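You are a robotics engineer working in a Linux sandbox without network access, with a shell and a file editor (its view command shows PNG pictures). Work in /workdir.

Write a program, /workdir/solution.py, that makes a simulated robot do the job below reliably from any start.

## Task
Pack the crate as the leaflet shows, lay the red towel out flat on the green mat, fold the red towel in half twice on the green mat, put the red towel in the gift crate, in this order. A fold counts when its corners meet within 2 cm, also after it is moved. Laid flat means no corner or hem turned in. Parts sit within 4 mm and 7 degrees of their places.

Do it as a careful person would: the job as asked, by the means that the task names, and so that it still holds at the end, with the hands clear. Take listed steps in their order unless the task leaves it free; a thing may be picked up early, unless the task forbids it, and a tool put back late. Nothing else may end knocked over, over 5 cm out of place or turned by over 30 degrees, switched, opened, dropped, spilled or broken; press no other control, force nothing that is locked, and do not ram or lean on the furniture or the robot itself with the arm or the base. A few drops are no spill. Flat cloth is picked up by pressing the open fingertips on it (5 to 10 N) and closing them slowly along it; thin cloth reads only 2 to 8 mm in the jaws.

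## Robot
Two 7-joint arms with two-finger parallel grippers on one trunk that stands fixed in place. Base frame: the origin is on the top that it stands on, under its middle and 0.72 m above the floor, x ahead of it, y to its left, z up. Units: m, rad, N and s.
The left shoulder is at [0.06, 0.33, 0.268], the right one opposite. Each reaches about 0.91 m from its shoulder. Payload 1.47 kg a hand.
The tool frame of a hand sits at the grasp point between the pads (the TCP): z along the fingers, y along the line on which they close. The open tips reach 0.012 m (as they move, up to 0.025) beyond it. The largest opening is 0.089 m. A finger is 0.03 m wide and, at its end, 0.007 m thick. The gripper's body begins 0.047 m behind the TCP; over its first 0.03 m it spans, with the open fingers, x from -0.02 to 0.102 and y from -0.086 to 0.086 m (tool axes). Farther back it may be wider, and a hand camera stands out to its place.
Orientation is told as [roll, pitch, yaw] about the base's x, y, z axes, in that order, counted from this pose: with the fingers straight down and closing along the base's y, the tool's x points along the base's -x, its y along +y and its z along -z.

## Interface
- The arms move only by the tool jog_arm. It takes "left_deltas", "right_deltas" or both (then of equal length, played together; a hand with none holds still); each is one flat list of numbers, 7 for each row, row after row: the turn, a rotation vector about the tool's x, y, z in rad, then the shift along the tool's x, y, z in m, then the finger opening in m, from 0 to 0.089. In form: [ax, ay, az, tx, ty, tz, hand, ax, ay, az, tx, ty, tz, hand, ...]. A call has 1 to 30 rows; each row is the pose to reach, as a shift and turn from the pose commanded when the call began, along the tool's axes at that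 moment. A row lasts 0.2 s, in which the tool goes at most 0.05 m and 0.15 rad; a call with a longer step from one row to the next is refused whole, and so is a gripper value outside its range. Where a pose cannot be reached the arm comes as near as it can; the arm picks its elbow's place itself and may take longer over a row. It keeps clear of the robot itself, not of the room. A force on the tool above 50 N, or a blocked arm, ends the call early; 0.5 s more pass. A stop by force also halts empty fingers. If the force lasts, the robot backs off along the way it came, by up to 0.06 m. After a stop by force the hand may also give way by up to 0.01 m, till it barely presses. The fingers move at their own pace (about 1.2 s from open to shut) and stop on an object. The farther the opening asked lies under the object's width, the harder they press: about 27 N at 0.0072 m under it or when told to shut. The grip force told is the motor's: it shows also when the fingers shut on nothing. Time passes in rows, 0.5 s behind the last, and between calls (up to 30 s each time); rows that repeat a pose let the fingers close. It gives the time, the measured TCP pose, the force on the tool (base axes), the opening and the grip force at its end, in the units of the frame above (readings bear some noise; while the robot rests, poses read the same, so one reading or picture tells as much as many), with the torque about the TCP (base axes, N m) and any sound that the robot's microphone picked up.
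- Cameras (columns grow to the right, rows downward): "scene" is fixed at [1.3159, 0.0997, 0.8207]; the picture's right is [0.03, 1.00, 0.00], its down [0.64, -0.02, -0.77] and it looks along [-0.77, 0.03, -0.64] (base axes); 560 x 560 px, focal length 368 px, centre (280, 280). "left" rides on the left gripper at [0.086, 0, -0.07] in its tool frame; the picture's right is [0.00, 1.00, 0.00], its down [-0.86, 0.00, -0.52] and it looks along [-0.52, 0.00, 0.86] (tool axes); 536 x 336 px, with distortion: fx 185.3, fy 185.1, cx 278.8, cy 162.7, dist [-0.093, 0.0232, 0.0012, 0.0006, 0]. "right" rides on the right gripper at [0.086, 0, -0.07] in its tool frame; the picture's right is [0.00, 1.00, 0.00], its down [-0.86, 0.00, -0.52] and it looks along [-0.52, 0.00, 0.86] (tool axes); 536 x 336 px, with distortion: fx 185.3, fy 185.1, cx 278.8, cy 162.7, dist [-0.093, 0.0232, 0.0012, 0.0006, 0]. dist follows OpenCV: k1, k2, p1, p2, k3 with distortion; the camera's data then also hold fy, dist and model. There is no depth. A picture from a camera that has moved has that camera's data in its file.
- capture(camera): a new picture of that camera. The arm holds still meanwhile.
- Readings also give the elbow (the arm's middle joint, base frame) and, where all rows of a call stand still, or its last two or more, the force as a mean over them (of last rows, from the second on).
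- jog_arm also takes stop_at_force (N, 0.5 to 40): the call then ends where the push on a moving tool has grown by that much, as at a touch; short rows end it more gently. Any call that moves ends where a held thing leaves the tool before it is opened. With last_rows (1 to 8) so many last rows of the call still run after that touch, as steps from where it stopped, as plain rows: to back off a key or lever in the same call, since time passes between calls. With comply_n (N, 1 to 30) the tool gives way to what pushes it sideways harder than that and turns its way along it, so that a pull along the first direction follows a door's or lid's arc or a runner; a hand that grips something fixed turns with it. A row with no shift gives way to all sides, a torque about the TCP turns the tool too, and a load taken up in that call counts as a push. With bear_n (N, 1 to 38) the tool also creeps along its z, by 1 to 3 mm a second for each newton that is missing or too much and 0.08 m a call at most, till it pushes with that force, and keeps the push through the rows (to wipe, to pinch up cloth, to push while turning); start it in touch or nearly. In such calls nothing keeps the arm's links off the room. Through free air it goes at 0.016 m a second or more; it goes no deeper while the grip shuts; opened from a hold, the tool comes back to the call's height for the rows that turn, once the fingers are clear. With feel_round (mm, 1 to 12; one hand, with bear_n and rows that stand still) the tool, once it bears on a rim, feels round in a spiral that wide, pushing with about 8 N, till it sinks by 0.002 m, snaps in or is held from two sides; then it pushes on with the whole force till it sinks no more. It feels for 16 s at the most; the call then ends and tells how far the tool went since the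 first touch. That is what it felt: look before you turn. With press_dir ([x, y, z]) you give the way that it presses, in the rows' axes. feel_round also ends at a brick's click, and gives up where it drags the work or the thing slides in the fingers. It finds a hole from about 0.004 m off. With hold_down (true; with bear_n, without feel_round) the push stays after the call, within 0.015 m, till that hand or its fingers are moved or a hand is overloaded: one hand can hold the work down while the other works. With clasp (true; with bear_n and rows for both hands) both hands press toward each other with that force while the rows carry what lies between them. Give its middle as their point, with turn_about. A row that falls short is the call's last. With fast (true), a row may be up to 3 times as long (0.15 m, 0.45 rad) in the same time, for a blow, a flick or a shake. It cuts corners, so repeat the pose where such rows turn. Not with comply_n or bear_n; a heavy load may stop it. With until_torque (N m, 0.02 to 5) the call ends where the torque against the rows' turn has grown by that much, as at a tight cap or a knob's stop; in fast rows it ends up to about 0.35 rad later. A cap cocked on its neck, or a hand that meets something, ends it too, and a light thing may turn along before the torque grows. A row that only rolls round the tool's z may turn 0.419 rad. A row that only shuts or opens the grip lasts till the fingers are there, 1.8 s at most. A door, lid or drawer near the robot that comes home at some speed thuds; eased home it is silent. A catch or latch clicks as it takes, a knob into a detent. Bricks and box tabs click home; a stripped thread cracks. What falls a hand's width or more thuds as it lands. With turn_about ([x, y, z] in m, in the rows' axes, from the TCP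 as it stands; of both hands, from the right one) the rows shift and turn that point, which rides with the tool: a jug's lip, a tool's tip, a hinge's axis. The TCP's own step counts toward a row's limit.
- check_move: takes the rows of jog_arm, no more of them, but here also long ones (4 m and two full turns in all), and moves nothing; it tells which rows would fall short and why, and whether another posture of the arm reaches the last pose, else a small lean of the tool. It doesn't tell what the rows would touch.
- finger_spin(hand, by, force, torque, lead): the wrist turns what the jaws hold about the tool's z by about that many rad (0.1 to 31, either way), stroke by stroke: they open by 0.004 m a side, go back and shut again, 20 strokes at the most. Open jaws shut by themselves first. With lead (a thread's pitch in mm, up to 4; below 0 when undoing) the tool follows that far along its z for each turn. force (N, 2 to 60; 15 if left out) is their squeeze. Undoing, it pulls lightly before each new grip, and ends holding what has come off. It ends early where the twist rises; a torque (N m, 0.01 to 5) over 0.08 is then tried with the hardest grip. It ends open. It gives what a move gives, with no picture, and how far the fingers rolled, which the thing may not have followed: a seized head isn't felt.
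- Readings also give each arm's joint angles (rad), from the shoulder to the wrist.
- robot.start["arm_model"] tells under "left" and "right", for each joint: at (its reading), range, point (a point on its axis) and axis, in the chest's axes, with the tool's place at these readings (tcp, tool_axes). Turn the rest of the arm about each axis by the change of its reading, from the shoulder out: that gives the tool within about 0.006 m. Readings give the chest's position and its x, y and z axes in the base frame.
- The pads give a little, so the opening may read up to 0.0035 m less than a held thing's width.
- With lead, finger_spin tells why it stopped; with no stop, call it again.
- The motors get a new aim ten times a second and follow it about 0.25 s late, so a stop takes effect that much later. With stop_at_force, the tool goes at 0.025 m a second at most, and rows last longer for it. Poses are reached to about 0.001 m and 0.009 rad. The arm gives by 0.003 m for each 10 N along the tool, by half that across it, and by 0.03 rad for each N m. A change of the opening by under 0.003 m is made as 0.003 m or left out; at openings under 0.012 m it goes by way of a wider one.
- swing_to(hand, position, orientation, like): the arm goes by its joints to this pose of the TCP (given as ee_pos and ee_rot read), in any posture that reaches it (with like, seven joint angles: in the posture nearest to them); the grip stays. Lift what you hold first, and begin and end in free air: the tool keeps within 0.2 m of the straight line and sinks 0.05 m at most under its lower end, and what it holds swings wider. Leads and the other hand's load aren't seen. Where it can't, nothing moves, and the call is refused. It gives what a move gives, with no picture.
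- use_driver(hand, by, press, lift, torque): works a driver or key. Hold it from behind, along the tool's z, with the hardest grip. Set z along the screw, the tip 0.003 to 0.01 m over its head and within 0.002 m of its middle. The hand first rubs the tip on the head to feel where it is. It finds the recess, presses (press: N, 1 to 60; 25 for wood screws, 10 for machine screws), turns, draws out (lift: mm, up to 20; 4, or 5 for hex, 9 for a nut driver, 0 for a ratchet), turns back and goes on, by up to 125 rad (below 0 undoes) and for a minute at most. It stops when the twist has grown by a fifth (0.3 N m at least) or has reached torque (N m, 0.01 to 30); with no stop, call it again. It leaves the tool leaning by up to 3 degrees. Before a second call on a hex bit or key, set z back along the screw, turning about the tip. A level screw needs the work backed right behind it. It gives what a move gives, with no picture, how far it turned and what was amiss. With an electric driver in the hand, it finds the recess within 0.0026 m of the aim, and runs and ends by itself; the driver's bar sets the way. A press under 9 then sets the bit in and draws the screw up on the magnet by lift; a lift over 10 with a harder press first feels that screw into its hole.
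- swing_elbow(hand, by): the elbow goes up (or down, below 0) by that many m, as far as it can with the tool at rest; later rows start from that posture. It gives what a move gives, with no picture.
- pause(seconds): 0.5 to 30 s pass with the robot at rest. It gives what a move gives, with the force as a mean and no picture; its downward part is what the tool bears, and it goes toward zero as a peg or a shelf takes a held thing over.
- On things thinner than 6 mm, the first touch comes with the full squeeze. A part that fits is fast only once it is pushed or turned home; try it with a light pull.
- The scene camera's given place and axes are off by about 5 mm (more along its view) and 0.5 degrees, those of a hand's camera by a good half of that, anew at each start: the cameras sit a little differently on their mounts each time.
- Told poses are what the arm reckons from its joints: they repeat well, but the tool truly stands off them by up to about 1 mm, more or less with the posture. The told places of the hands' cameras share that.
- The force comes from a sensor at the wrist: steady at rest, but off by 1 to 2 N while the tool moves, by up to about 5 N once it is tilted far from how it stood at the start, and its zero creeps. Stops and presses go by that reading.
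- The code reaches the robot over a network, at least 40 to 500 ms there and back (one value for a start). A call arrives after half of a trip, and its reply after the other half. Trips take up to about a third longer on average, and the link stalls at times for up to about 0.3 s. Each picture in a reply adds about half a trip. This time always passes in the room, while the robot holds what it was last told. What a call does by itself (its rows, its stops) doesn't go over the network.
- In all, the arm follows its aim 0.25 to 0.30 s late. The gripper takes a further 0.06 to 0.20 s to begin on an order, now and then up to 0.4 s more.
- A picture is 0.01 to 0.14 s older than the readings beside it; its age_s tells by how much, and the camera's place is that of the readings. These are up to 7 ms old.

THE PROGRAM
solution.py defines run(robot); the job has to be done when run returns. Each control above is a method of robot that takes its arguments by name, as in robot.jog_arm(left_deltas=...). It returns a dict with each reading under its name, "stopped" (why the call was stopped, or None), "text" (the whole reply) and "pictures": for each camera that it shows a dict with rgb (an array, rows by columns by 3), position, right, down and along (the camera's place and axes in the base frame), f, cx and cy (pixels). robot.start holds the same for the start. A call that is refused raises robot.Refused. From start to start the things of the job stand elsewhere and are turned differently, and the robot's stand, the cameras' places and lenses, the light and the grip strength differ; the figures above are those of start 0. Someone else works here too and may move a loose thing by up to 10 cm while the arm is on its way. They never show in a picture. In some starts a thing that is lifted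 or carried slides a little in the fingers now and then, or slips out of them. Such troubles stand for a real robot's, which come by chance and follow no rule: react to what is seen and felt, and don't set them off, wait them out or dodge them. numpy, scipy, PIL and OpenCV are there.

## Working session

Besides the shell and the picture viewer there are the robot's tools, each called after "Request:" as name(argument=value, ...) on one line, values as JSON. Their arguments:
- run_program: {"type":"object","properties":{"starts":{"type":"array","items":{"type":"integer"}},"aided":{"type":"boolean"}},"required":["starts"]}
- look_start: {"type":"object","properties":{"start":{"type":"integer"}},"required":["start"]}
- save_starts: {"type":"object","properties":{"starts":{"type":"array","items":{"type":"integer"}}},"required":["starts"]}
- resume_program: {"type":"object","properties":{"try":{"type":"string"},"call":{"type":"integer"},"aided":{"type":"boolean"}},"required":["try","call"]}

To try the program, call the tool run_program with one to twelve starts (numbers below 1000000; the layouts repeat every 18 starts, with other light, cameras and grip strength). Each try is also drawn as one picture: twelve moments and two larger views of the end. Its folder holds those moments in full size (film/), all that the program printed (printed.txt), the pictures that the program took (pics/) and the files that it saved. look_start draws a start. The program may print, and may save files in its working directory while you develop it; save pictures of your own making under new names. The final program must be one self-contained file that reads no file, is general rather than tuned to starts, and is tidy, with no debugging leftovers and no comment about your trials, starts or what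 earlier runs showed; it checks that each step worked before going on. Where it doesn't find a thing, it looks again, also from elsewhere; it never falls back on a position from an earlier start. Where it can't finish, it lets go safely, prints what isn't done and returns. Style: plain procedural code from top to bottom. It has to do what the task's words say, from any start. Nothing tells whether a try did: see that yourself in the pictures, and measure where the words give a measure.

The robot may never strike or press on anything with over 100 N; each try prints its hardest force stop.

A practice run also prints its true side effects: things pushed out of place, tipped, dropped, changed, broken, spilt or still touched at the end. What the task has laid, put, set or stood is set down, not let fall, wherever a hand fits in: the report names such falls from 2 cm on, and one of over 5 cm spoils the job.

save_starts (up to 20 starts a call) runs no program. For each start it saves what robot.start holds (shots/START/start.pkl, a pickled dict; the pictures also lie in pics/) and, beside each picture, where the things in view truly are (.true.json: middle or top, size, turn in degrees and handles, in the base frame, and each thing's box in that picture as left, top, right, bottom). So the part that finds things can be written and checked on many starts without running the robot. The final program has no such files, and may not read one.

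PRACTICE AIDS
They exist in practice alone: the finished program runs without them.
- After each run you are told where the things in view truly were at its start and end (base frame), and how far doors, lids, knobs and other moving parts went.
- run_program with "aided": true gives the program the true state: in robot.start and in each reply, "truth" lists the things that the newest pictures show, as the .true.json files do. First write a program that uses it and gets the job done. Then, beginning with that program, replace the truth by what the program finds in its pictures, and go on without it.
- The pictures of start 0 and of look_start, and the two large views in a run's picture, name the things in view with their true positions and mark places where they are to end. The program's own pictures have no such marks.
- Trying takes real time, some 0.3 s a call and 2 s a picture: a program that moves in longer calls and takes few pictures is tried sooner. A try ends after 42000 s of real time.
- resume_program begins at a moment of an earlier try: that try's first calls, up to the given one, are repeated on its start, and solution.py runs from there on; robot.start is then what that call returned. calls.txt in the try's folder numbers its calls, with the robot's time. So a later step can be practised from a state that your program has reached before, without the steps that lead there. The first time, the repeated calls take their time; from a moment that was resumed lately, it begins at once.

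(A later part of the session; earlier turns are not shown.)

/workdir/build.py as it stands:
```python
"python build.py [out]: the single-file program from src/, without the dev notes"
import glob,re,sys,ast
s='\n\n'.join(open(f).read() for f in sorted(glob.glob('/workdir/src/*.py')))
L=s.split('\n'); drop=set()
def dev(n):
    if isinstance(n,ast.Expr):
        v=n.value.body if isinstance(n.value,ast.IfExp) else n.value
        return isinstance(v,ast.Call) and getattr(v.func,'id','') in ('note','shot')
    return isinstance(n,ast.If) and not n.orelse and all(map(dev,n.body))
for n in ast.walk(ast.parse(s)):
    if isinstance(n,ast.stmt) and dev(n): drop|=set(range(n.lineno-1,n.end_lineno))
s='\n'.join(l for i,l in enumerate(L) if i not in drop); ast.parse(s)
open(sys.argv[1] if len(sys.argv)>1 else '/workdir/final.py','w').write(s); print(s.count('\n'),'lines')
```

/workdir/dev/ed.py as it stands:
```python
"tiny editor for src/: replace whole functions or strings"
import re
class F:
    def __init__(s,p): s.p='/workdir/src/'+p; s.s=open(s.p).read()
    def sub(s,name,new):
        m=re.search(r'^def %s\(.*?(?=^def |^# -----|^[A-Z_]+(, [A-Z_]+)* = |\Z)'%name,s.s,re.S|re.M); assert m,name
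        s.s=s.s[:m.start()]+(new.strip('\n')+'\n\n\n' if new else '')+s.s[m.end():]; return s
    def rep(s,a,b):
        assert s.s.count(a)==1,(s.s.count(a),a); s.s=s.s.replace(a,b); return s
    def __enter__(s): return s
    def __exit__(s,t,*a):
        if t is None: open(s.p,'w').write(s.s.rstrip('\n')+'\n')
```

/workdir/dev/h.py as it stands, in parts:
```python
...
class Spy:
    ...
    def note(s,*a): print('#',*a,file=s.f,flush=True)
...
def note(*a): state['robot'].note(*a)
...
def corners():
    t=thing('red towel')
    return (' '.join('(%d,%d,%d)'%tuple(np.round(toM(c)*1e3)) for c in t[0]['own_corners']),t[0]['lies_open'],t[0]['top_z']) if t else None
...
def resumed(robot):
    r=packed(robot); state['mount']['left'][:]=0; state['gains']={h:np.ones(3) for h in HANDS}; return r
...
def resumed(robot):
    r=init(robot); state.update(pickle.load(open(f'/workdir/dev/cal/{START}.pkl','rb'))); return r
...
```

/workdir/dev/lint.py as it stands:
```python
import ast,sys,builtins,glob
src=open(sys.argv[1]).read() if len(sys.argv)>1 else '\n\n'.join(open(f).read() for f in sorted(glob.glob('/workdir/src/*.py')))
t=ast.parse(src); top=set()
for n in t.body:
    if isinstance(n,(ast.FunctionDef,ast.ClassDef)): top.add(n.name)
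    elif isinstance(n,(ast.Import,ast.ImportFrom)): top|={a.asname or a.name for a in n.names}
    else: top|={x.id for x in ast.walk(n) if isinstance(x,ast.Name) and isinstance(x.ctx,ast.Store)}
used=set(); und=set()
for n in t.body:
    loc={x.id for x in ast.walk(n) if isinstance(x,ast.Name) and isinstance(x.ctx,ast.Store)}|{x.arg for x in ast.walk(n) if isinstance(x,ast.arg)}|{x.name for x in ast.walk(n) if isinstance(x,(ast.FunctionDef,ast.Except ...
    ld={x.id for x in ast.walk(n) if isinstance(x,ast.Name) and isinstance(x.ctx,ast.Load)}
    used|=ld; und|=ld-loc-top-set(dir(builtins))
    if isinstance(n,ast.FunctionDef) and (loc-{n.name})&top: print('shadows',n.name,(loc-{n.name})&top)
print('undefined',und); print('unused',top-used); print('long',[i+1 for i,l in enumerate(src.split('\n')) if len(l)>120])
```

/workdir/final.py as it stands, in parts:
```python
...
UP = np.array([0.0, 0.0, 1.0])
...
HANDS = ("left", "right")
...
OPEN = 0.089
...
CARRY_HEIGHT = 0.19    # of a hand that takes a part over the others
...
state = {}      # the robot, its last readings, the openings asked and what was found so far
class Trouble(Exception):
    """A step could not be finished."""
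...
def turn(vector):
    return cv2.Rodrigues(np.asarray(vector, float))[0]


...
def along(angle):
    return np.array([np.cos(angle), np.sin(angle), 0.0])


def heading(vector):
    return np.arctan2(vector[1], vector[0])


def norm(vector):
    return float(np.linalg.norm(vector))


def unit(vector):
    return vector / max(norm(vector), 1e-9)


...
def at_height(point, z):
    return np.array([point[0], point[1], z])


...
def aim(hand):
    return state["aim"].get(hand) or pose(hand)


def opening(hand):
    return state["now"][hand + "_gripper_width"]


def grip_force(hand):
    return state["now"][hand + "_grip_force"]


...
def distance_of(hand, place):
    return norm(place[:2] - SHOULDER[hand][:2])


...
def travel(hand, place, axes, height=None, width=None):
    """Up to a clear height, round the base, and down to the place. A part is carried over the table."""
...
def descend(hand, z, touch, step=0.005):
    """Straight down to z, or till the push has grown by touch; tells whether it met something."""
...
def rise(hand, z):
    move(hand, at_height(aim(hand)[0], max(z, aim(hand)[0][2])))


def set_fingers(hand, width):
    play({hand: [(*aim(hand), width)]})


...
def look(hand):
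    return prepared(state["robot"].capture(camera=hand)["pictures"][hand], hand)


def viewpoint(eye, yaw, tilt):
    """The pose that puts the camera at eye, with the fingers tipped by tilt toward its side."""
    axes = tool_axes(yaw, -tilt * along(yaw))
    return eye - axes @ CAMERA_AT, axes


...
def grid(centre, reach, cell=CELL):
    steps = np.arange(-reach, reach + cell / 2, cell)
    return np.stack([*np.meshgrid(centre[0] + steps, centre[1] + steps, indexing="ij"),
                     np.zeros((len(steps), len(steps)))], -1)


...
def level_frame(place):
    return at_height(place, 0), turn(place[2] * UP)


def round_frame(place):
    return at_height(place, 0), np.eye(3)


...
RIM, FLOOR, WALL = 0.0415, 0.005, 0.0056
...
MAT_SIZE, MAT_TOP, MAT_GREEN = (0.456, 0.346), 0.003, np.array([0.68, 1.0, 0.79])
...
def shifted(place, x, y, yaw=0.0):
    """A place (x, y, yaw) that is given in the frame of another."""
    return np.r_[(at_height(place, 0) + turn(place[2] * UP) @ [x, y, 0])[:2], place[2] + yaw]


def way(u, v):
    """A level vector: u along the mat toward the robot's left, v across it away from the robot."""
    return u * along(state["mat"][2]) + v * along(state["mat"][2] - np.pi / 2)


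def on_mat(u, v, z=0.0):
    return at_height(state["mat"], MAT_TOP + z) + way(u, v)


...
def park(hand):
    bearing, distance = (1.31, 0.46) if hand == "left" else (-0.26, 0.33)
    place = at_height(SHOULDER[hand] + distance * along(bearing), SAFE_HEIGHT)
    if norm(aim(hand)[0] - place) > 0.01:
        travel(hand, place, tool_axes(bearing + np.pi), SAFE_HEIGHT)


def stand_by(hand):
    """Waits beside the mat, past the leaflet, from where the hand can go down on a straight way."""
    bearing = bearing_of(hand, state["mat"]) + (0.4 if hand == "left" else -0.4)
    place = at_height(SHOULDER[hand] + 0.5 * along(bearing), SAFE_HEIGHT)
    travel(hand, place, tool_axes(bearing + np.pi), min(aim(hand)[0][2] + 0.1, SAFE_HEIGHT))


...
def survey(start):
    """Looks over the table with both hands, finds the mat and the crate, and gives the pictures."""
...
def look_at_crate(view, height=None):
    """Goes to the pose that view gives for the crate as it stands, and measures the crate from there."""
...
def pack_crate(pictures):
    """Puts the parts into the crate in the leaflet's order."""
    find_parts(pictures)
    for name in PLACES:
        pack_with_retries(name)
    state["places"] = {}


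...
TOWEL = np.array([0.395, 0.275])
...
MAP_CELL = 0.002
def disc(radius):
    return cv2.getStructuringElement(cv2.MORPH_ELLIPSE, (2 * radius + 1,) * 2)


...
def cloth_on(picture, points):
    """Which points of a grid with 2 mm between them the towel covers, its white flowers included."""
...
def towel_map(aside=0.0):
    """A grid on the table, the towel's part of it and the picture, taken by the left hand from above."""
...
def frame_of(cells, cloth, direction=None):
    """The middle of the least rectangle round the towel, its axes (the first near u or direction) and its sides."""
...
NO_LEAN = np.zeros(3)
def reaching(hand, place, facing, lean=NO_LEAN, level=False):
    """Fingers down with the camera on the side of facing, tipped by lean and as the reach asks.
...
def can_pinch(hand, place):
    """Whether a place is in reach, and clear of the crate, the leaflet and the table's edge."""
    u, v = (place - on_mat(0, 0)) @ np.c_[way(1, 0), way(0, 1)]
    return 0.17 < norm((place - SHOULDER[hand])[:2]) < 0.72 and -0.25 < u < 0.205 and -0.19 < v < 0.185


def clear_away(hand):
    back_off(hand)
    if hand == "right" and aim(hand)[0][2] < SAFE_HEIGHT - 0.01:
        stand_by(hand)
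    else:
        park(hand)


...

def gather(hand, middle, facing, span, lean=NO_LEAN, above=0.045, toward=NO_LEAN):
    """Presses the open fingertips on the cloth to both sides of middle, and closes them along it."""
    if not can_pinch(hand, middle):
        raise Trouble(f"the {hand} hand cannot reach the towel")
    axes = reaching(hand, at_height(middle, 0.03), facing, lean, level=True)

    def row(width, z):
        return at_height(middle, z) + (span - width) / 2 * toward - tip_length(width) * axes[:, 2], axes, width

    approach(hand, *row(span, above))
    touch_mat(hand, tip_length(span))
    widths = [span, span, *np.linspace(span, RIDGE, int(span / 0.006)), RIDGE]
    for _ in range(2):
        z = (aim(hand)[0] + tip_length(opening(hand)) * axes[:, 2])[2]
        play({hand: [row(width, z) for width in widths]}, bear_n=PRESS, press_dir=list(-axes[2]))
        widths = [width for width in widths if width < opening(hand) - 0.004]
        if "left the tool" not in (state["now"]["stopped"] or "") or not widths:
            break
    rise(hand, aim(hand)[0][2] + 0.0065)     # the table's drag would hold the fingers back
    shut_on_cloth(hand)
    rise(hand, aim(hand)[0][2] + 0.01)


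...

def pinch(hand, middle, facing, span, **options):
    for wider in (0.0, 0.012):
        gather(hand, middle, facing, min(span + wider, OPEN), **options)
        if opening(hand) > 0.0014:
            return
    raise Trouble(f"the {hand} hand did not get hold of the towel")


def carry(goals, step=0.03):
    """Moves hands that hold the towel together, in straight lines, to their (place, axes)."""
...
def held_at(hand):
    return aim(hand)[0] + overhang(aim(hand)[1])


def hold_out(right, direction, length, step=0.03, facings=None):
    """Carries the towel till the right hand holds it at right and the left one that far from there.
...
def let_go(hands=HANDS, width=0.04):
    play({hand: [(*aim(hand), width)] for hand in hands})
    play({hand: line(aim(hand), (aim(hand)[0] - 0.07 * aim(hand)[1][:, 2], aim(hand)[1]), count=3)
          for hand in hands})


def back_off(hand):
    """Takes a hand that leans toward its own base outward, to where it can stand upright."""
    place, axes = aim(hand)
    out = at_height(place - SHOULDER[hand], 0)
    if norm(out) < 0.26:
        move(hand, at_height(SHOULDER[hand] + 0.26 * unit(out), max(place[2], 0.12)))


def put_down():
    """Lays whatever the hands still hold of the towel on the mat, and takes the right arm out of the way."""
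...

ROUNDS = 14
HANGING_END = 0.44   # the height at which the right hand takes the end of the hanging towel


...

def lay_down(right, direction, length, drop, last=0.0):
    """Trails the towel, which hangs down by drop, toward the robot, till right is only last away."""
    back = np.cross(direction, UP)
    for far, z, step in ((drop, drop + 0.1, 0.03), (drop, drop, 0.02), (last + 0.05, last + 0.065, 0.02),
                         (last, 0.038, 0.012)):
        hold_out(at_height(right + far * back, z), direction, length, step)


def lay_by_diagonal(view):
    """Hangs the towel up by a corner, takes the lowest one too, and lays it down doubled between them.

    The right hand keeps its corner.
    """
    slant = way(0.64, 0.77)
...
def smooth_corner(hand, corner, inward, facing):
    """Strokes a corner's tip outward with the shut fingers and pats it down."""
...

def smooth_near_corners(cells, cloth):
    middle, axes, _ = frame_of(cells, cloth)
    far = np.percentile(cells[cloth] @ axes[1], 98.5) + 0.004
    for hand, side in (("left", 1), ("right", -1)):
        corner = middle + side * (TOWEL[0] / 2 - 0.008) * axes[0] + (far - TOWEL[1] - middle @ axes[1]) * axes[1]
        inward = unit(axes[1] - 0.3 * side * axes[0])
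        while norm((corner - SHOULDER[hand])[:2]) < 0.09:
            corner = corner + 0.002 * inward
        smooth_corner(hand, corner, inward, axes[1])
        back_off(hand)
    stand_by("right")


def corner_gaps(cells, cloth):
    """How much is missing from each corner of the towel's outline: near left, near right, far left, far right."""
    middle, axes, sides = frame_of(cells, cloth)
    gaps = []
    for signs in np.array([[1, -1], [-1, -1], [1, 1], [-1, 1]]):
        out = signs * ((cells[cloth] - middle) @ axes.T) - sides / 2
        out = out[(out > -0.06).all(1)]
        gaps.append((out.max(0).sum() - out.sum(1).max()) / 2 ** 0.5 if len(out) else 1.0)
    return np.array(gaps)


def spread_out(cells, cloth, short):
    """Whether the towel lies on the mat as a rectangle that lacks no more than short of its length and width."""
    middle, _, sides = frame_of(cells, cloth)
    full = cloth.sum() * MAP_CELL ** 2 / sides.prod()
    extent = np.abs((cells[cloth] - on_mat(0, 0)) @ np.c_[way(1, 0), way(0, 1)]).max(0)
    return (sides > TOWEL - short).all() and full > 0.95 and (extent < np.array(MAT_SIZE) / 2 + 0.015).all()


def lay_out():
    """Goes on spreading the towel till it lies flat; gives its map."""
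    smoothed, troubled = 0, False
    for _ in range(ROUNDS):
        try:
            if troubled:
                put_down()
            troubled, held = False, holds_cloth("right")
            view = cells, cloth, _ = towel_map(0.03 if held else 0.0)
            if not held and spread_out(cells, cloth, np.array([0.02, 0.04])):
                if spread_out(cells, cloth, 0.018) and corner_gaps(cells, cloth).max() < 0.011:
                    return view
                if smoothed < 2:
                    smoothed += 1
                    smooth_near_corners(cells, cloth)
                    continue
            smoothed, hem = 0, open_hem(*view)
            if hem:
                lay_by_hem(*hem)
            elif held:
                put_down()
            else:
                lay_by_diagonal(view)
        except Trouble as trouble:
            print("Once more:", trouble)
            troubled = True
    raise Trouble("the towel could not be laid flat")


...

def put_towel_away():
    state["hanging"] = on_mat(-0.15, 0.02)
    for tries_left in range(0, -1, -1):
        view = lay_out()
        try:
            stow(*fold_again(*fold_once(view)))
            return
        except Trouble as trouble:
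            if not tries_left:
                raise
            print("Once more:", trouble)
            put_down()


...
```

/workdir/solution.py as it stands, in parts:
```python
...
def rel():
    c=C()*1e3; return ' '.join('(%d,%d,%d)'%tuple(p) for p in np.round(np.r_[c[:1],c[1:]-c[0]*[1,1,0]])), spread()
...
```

View /workdir/viz/a.png

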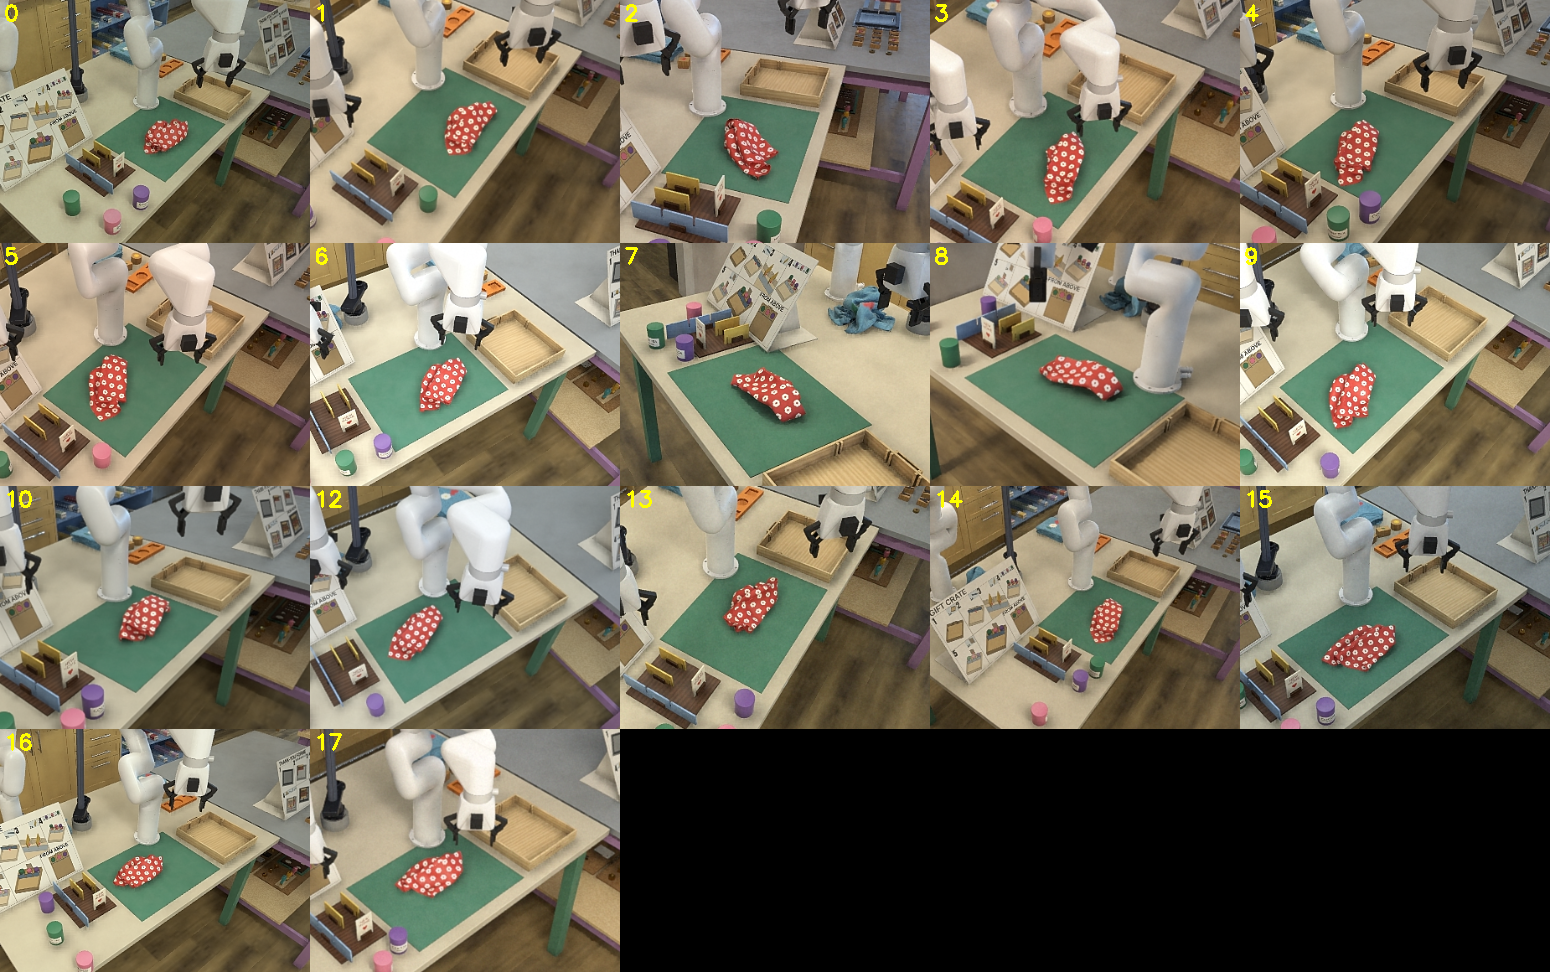

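```bash
cd /workdir && mkdir -p bak/128 && cp src/*.py bak/128/ && cp solution.py dev/exp128.py && cat > src/f_fold.py <<'E'
# ---------------------------------------------------------------- folding it and putting it away

BAY_Y = 0.041           # the middle of the crate's large compartment


def fold_once(middle, axes, sides):
    """Lifts the towel by the middles of its short hems, so that the halves hang together, and trails them down."""
    for hand, side in zip(HANDS, (1, -1)):
        pinch(hand, middle + side * (sides[0] / 2 - 0.018) * axes[0], axes[0], 0.05)
    direction, forth = unit(way(1, 0.06)), unit(way(0.06, -1))
    half = norm(held_at("left") - held_at("right")) / 2 * direction
    for far, z, leans, step in (
            (0.12, 0.14, (-0.3, -0.45), 0.03), (0.17, 0.19, (-0.5, -0.65), 0.03), (0.175, 0.16, (-0.5, -0.65), 0.03),
            (0.11, 0.115, (-0.3, -0.5), 0.015), (0.035, 0.04, (0.2, -0.2), 0.02), (0.0, 0.036, (0.4, -0.1), 0.006)):
        centre = on_mat(-0.018, -0.035, z) - far * forth
        carry({hand: (place, reaching(hand, place, direction, lean * forth))
               for hand, place, lean in zip(HANDS, (centre + half, centre - half), leans)}, step)
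        if z > 0.18:
            state["now"] = state["robot"].pause(seconds=1.5)
    note("ONCE", corners())


def fold_again():
    """The left hand takes its end of the first fold round to the other end, which turns that half over."""
    left, right = (at_height(aim(hand)[0], 0) for hand in HANDS)
    centre, half = (left + right) / 2, (left - right) / 2
    let_go(["right"], 0.028)
    stand_by("right")
    park("right")
    for angle, z, lean in ((0.25, 0.075, 0.15), (0.6, 0.075, 0.0), (1.0, 0.07, 0.0), (1.4, 0.06, 0.2),
                           (1.8, 0.056, 0.4), (2.2, 0.056, 0.5), (2.6, 0.056, 0.5), (2.9, 0.056, 0.5),
                           (np.pi + 0.03, 0.056, 0.5)):
        place = centre + np.cos(angle) * half + 0.95 * np.sin(angle) * np.cross(half, UP) + z * UP
        facing = turn(-angle * UP) @ unit(half)
        axes = reaching("left", place, facing, lean * np.cross(UP, facing))
        carry({"left": (place, axes)}, 0.016 if angle < 2.7 else 0.008)
        note("swept", angle, rel(), look("left") and "") if angle > 2.7 else 0
    let_go(["left"], 0.02)


def check_fold(cells, cloth, direction=None):
    """The frame of the folded towel. Corners that do not meet make its outline too large."""
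    frame = _, _, sides = frame_of(cells, cloth, direction)
    excess = sides - TOWEL / 2
    note("FOLD", mm(frame[0]), excess, round(cloth.sum() * MAP_CELL ** 2 / sides.prod(), 3), corner_gaps(cells, cloth), rel())
    if excess.max() > 0.012 or excess.min() < -0.015:
        raise Trouble("the corners of the folded towel do not meet")
    return frame


def clamp_fold():
    """Takes all four layers at the middle of the last fold: one finger pins them, the other closes on them."""
    middle, (out, far), sides = check_fold(*towel_map(-0.1)[:2])
    edge = middle + sides[0] / 2 * out
    travel("left", *viewpoint(at_height(edge, 0.17), heading(-far), 0.2), 0.1, OPEN)
    cells = grid(edge, 0.1, MAP_CELL) + (MAT_TOP + 0.006) * UP
    band = (np.abs((cells - edge) @ np.c_[out, far]) < (0.016, 0.025)).all(-1)
    seen = edge + (cloth_on(look("left"), cells)[band].mean() - 0.5) * 0.032 * out
    note("edge", mm(edge), mm(seen))
    gather("left", seen - 0.009 * out, far, 0.03, toward=-out)
    return opening("left") > 0.003


def crate_view():
    return viewpoint(at_height(shifted(state["crate"], 0, BAY_Y), 0.23), heading(way(0, -1)), 0.4)


def bay_map():
    """A grid round the large compartment, the towel's part of it, and how far each cell is off the middle."""
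    look_at_crate(crate_view)
    middle, axes = level_frame(shifted(state["crate"], 0, BAY_Y))
    cells = grid(middle, 0.2, MAP_CELL) + (FLOOR + 0.006) * UP
    return cells, cloth_on(look("left"), cells), np.abs((cells - middle) @ axes)[..., :2]


def stow():
    """Draws the folded towel by its last fold over the crate's wall into the large compartment."""
    look_at_crate(crate_view)
    if not clamp_fold():
        let_go(["left"], 0.03)
        if not clamp_fold():
            raise Trouble("the folded towel was not caught by all its layers")
    for x, z, lean, step in ((0.295, 0.06, 0.1, 0.02), (0.185, 0.095, 0.25, 0.02), (0.065, 0.095, 0.25, 0.015),
                             (-0.025, 0.08, 0.25, 0.012), (-0.072, 0.06, 0.1, 0.01), (-0.085, 0.046, 0.0, 0.008)):
        place, yaw = at_height(shifted(state["crate"], x, BAY_Y), z), state["crate"][2]
        carry({"left": (place, reaching("left", place, along(yaw + np.pi / 2), lean * along(yaw)))}, step)
    let_go(["left"], 0.036)
    cells, cloth, off = bay_map()
    if not cloth.any() or (off[cloth] > (0.122, 0.1)).any(1).mean() > 0.01:
        raise Trouble("the towel does not lie in the crate")
    check_fold(cells, cloth)


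def take_back():
    """Fetches a towel that lies badly in the crate back onto the mat."""
    cells, cloth, off = bay_map()
    inner = (cv2.erode(cloth.astype(np.uint8), disc(8)) > 0) & (off < (0.07, 0.06)).all(-1)
    if inner.any():
        gather("left", cells[inner][np.argmin(off[inner].sum(1))], along(state["crate"][2] + np.pi / 2), 0.05)
        put_down()
E
cat > src/g_run.py <<'E'
# ---------------------------------------------------------------- the job

def put_towel_away():
    state["hanging"] = on_mat(-0.15, 0.02)
    for attempt in range(ATTEMPTS):
        try:
            if attempt:
                put_down()
                take_back()
            cells, cloth, _ = lay_out()
            note("FLAT", corners())
            fold_once(*frame_of(cells, cloth))
            fold_again()
            stow()
            note("STOWED")
            return
        except Trouble as trouble:
            note("TROUBLE", trouble, corners())
            print("With the towel:", trouble)
    raise Trouble("the towel did not come to lie folded in the crate")


def free_hands():
    """Sets down what the hands still hold, opens them and takes them out of the way."""
    for hand in HANDS[::-1]:
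        try:
            if grip_force(hand) > 5:
                descend(hand, 0.04, 3.0)
                set_fingers(hand, min(opening(hand) + 0.025, OPEN))
            rise(hand, CARRY_HEIGHT)
            clear_away(hand)
        except (Trouble, state["robot"].Refused) as trouble:
            print(f"The {hand} hand stays where it is: {trouble}.")


def run(robot):
    state.update(robot=robot, now=robot.start, aim={}, asked=dict.fromkeys(HANDS, OPEN),
                 mount={hand: np.zeros(6) for hand in HANDS}, gains={hand: np.ones(3) for hand in HANDS},
                 places={}, feet={}, tried=[], chance=np.random.default_rng(0))
    undone = "packing the crate, and spreading, folding and packing the towel"
    try:
        pack_crate(survey(robot.start))
        note("PACKED")
        undone = "spreading, folding and packing the towel"
        put_towel_away()
    except (Trouble, robot.Refused) as trouble:
        print(f"Not done: {undone} ({trouble}).")
    free_hands()
E
sed -i 's/^def put_towel_away():/ATTEMPTS = 4\n\n\ndef put_towel_away():/' src/g_run.py
python - <<'E'
import sys; sys.path.insert(0,'dev')
from ed import F
with F('e_towel.py') as f:
    f.rep('''    if not can_pinch(hand, middle):
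        raise Trouble(f"the {hand} hand cannot reach the towel")
    axes = reaching(hand, at_height(middle, 0.03), facing, lean, level=True)''','''    axes = reaching(hand, at_height(middle, 0.03), facing, level=True)''')
    f.rep('def gather(hand, middle, facing, span, lean=NO_LEAN, above=0.045, toward=NO_LEAN):','def gather(hand, middle, facing, span, above=0.045, toward=NO_LEAN):')
    f.rep('''def pinch(hand, middle, facing, span, **options):
''','''def pinch(hand, middle, facing, span, **options):
    if not can_pinch(hand, middle):
        raise Trouble(f"the {hand} hand cannot reach the towel")
''')
    f.sub('lay_down','''def lay_down(right, direction, length, drop, last=0.0):
    """Trails the towel, which hangs down by drop, toward the robot, till right is only last away.

    One that is not laid out in full lands farther off, so that its lower hem is still drawn smooth.
    """
    back = np.cross(direction, UP)
    path = (drop, drop + 0.1, 0.03), (drop, drop, 0.02), (0.05, 0.065, 0.02)
    if last:
        path = (drop + 0.055, drop + 0.1, 0.03), (drop + 0.055, drop, 0.02), (0.2, 0.17, 0.02), (last, 0.16, 0.02)
    for far, z, step in (*path, (last, 0.038, 0.012)):
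        hold_out(at_height(right + far * back, z), direction, length, step)
    note("laid", corners())
''')
    f.sub('smooth_near_corners','''def smooth_corners(cells, cloth):
    """Strokes out the corners that are amiss, and both near ones if the towel lacks width."""
    middle, axes, sides = frame_of(cells, cloth)
    far = np.percentile((cells[cloth] - middle) @ axes[1], 98.5) + 0.004
    for (side, end), gap in zip(CORNERS, corner_gaps(cells, cloth)):
        if gap > 0.009 or (end < 0 and sides[1] < TOWEL[1] - 0.008):
            hand = "right" if side < 0 and end < 0 else "left"
            corner = middle + side * (TOWEL[0] / 2 - 0.008) * axes[0] + (far - (end < 0) * TOWEL[1]) * axes[1]
            inward = -unit(end * axes[1] + 0.3 * side * axes[0])
            while distance_of(hand, corner) < 0.09:
                corner = corner + 0.002 * inward
            smooth_corner(hand, corner, inward, axes[1])
            back_off(hand)
            if hand == "right":
                stand_by(hand)
''')
    f.rep('smooth_near_corners(cells, cloth)\n                    continue','smooth_corners(cells, cloth)\n                    continue')
    f.rep('''    """How much is missing from each corner of the towel's outline: near left, near right, far left, far right."""''','''    """How much is missing from each corner of the towel's outline."""''')
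    f.rep('for signs in np.array([[1, -1], [-1, -1], [1, 1], [-1, 1]]):','for signs in CORNERS:')
    f.rep('ROUNDS = 14\n','ROUNDS = 14\nCORNERS = np.array([[1, -1], [-1, -1], [1, 1], [-1, 1]])    # near left, near right, far left, far right\n')
    f.rep('''                if spread_out(cells, cloth, 0.018) and corner_gaps(cells, cloth).max() < 0.011:''','''                short = np.array([0.016, 0.008 + 0.003 * smoothed])
                if spread_out(cells, cloth, short) and corner_gaps(cells, cloth).max() < 0.0105 + 0.001 * smoothed:''')
E
grep -n "def level_frame" -A5 src/*.py; grep -n "def grid" -A6 src/*.py; grep -n "def follow_crate" -A22 src/d_pack.py; python build.py; python dev/lint.py final.py | grep -v shadows
```

```text
src/b_vision.py:149:def level_frame(place):
src/b_vision.py-150-    return at_height(place, 0), turn(place[2] * UP)
src/b_vision.py-151-
src/b_vision.py-152-
src/b_vision.py-153-def round_frame(place):
src/b_vision.py-154-    return at_height(place, 0), np.eye(3)
src/b_vision.py:84:def grid(centre, reach, cell=CELL):
src/b_vision.py-85-    steps = np.arange(-reach, reach + cell / 2, cell)
src/b_vision.py-86-    return np.stack([*np.meshgrid(centre[0] + steps, centre[1] + steps, indexing="ij"),
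src/b_vision.py-87-                     np.zeros((len(steps), len(steps)))], -1)
src/b_vision.py-88-
src/b_vision.py-89-
src/b_vision.py-90-def votes(pictures, colour, heights, cells, ignore=None):
100:def follow_crate():
101-    """Measures the crate from where the left hand is; if it has been moved, finds it again from above."""
102-    picture = look("left")
103-    place, share = fit([picture], crate_outline(), "wood", state["crate"], (7, 5, 3, 2, 1.5))
104-    note("crate", place * 1e3, round(share, 2))
105-    if share > 0.5:
106-        state["crate"] = place
107-        return picture
108-    measure_crate(find("crate", spot_crate, [], bearing=bearing_of("left", state["crate"])))
109-    return None
110-
111-
112-def look_at_crate(view, height=None):
113-    """Goes to the pose that view gives for the crate as it stands, and measures the crate from there."""
114-    for _ in range(3):
115-        travel("left", *view(), height)
116-        if follow_crate():
117-            return
118-    raise Trouble("the crate was lost from sight")
119-
120-
121-def place_in_crate(name):
122-    return shifted(state["crate"], *PLACES[name])
2047 lines
undefined set()
unused {'run', 'round_frame', '_'}
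long [1026, 1194, 1203, 1215, 1730]
```

```bash
cd /workdir && python - <<'E'
import sys; sys.path.insert(0,'dev')
from ed import F
with F('b_vision.py') as f:
    f.rep('''def round_frame(place):
    return at_height(place, 0), np.eye(3)


''','')
E
python build.py; awk 'length>120{print NR": "$0}' final.py
cat > solution.py <<'E'
import sys; sys.path.insert(0,'/workdir')
from dev.h import *
@guarded
def run(robot):
    r=resumed(robot); put_towel_away(); take_back(); towel_map(); free_hands()
E
```

```text
2043 lines
1022:         off, push, torque = np.array([tcp + foot * axes[:, 2] - at_height(place, 0), push, torque]) @ turn(place[2] * UP)
1190:         asides = [side * x * along(0) for side in (1, -1) for x in ([0.022, 0.05, 0.085] if "long" in name else [0.022])]
1199:     top = np.array([np.sign(grip[0][0]) * min(abs(grip[0][0]) - 0.047, 0) * abs(up[1]), 0, SIZES[name][2] / 2 - GRIP_DEPTH])
1211:     return (wrist_turn(hand, wrist, yaw_and_lean(axes)[0]) / 2.6) ** 6 + ((wrist_reach(hand, place, axes) - 0.45) / 0.23) ** 6
1726:         nearest = min(cells[cv2.erode(cloth.astype(np.uint8), disc(5)) > 0], key=lambda cell: norm(cell - on_mat(0, 0.05)))
```

Request:
resume_program(try="115_start201", call=271, aided=true)

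```text
start 201: the program ran to its end; ended at 3235 s after 1250 calls; force stops 0; side effects: none; picture: runs/129_start201/film.png
truly, at the start (base frame, m): long divider middle [0.544, 0.056, 0.031], turned -135.0 degrees; short divider middle [0.47, 0.067, 0.031], turned -135.0 degrees; short divider middle [0.428, 0.11, 0.031], turned -135.0 degrees; greeting board middle [0.527, 0.166, 0.049], turned 135.0 degrees; tea tin middle [0.704, 0.18, 0.035], turned 71.0 degrees; candle tin middle [0.596, 0.281, 0.031], turned -21.0 degrees; cocoa tin middle [0.632, 0.0, 0.033], turned 160.0 degrees; red towel middle [0.345, 0.393, 0.025], its own corners [[0.369, 0.409, 0.005], [0.255, 0.412, 0.004], [0.386, 0.334, 0.051], [0.486, 0.324, 0.004]], 22% lying open; green mat top [0.29, 0.368, 0.003], turned 135.0 degrees; gift crate top [0.064, 0.686, 0.005], turned 135.0 degrees; gift crate leaflet middle [0.363, -0.118, 0.133], turned 138.0 degrees
truly, at the end (base frame, m): long divider middle [-0.004, 0.619, 0.03], turned -45.0 degrees; short divider middle [0.0, 0.567, 0.03], turned -135.0 degrees; short divider middle [-0.055, 0.623, 0.03], turned -135.0 degrees; greeting board middle [-0.065, 0.557, 0.065], turned -45.0 degrees; tea tin middle [0.024, 0.533, 0.04], turned -142.0 degrees; candle tin middle [-0.032, 0.592, 0.036], turned 119.0 degrees; cocoa tin middle [-0.087, 0.647, 0.038], turned -36.0 degrees; red towel middle [0.321, 0.386, 0.005], its own corners [[0.548, 0.336, 0.023], [0.281, 0.609, 0.019], [0.089, 0.437, 0.017], [0.357, 0.156, 0.018]], 99% lying open; green mat top [0.29, 0.368, 0.003], turned 135.0 degrees; gift crate top [0.064, 0.687, 0.005], turned 135.0 degrees; gift crate middle [0.032, 0.655, 0.021],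 turned 135.0 degrees; gift crate leaflet middle [0.363, -0.118, 0.133], turned 138.0 degrees
With the towel: a hand would come too near its own base
Once more: the towel hangs in a bunch
Once more: the towel hangs in a bunch
With the towel: a hand would come too near its own base
Once more: the towel hangs in a bunch
Once more: the towel hangs in a bunch
Once more: the left hand did not get hold of the towel
With the towel: a hand would come too near its own base
Once more: the towel hangs in a bunch
Once more: the towel hangs in a bunch
Once more: the right hand did not get hold of the towel
Once more: the right hand did not get hold of the towel
With the towel: the towel could not be laid flat
```

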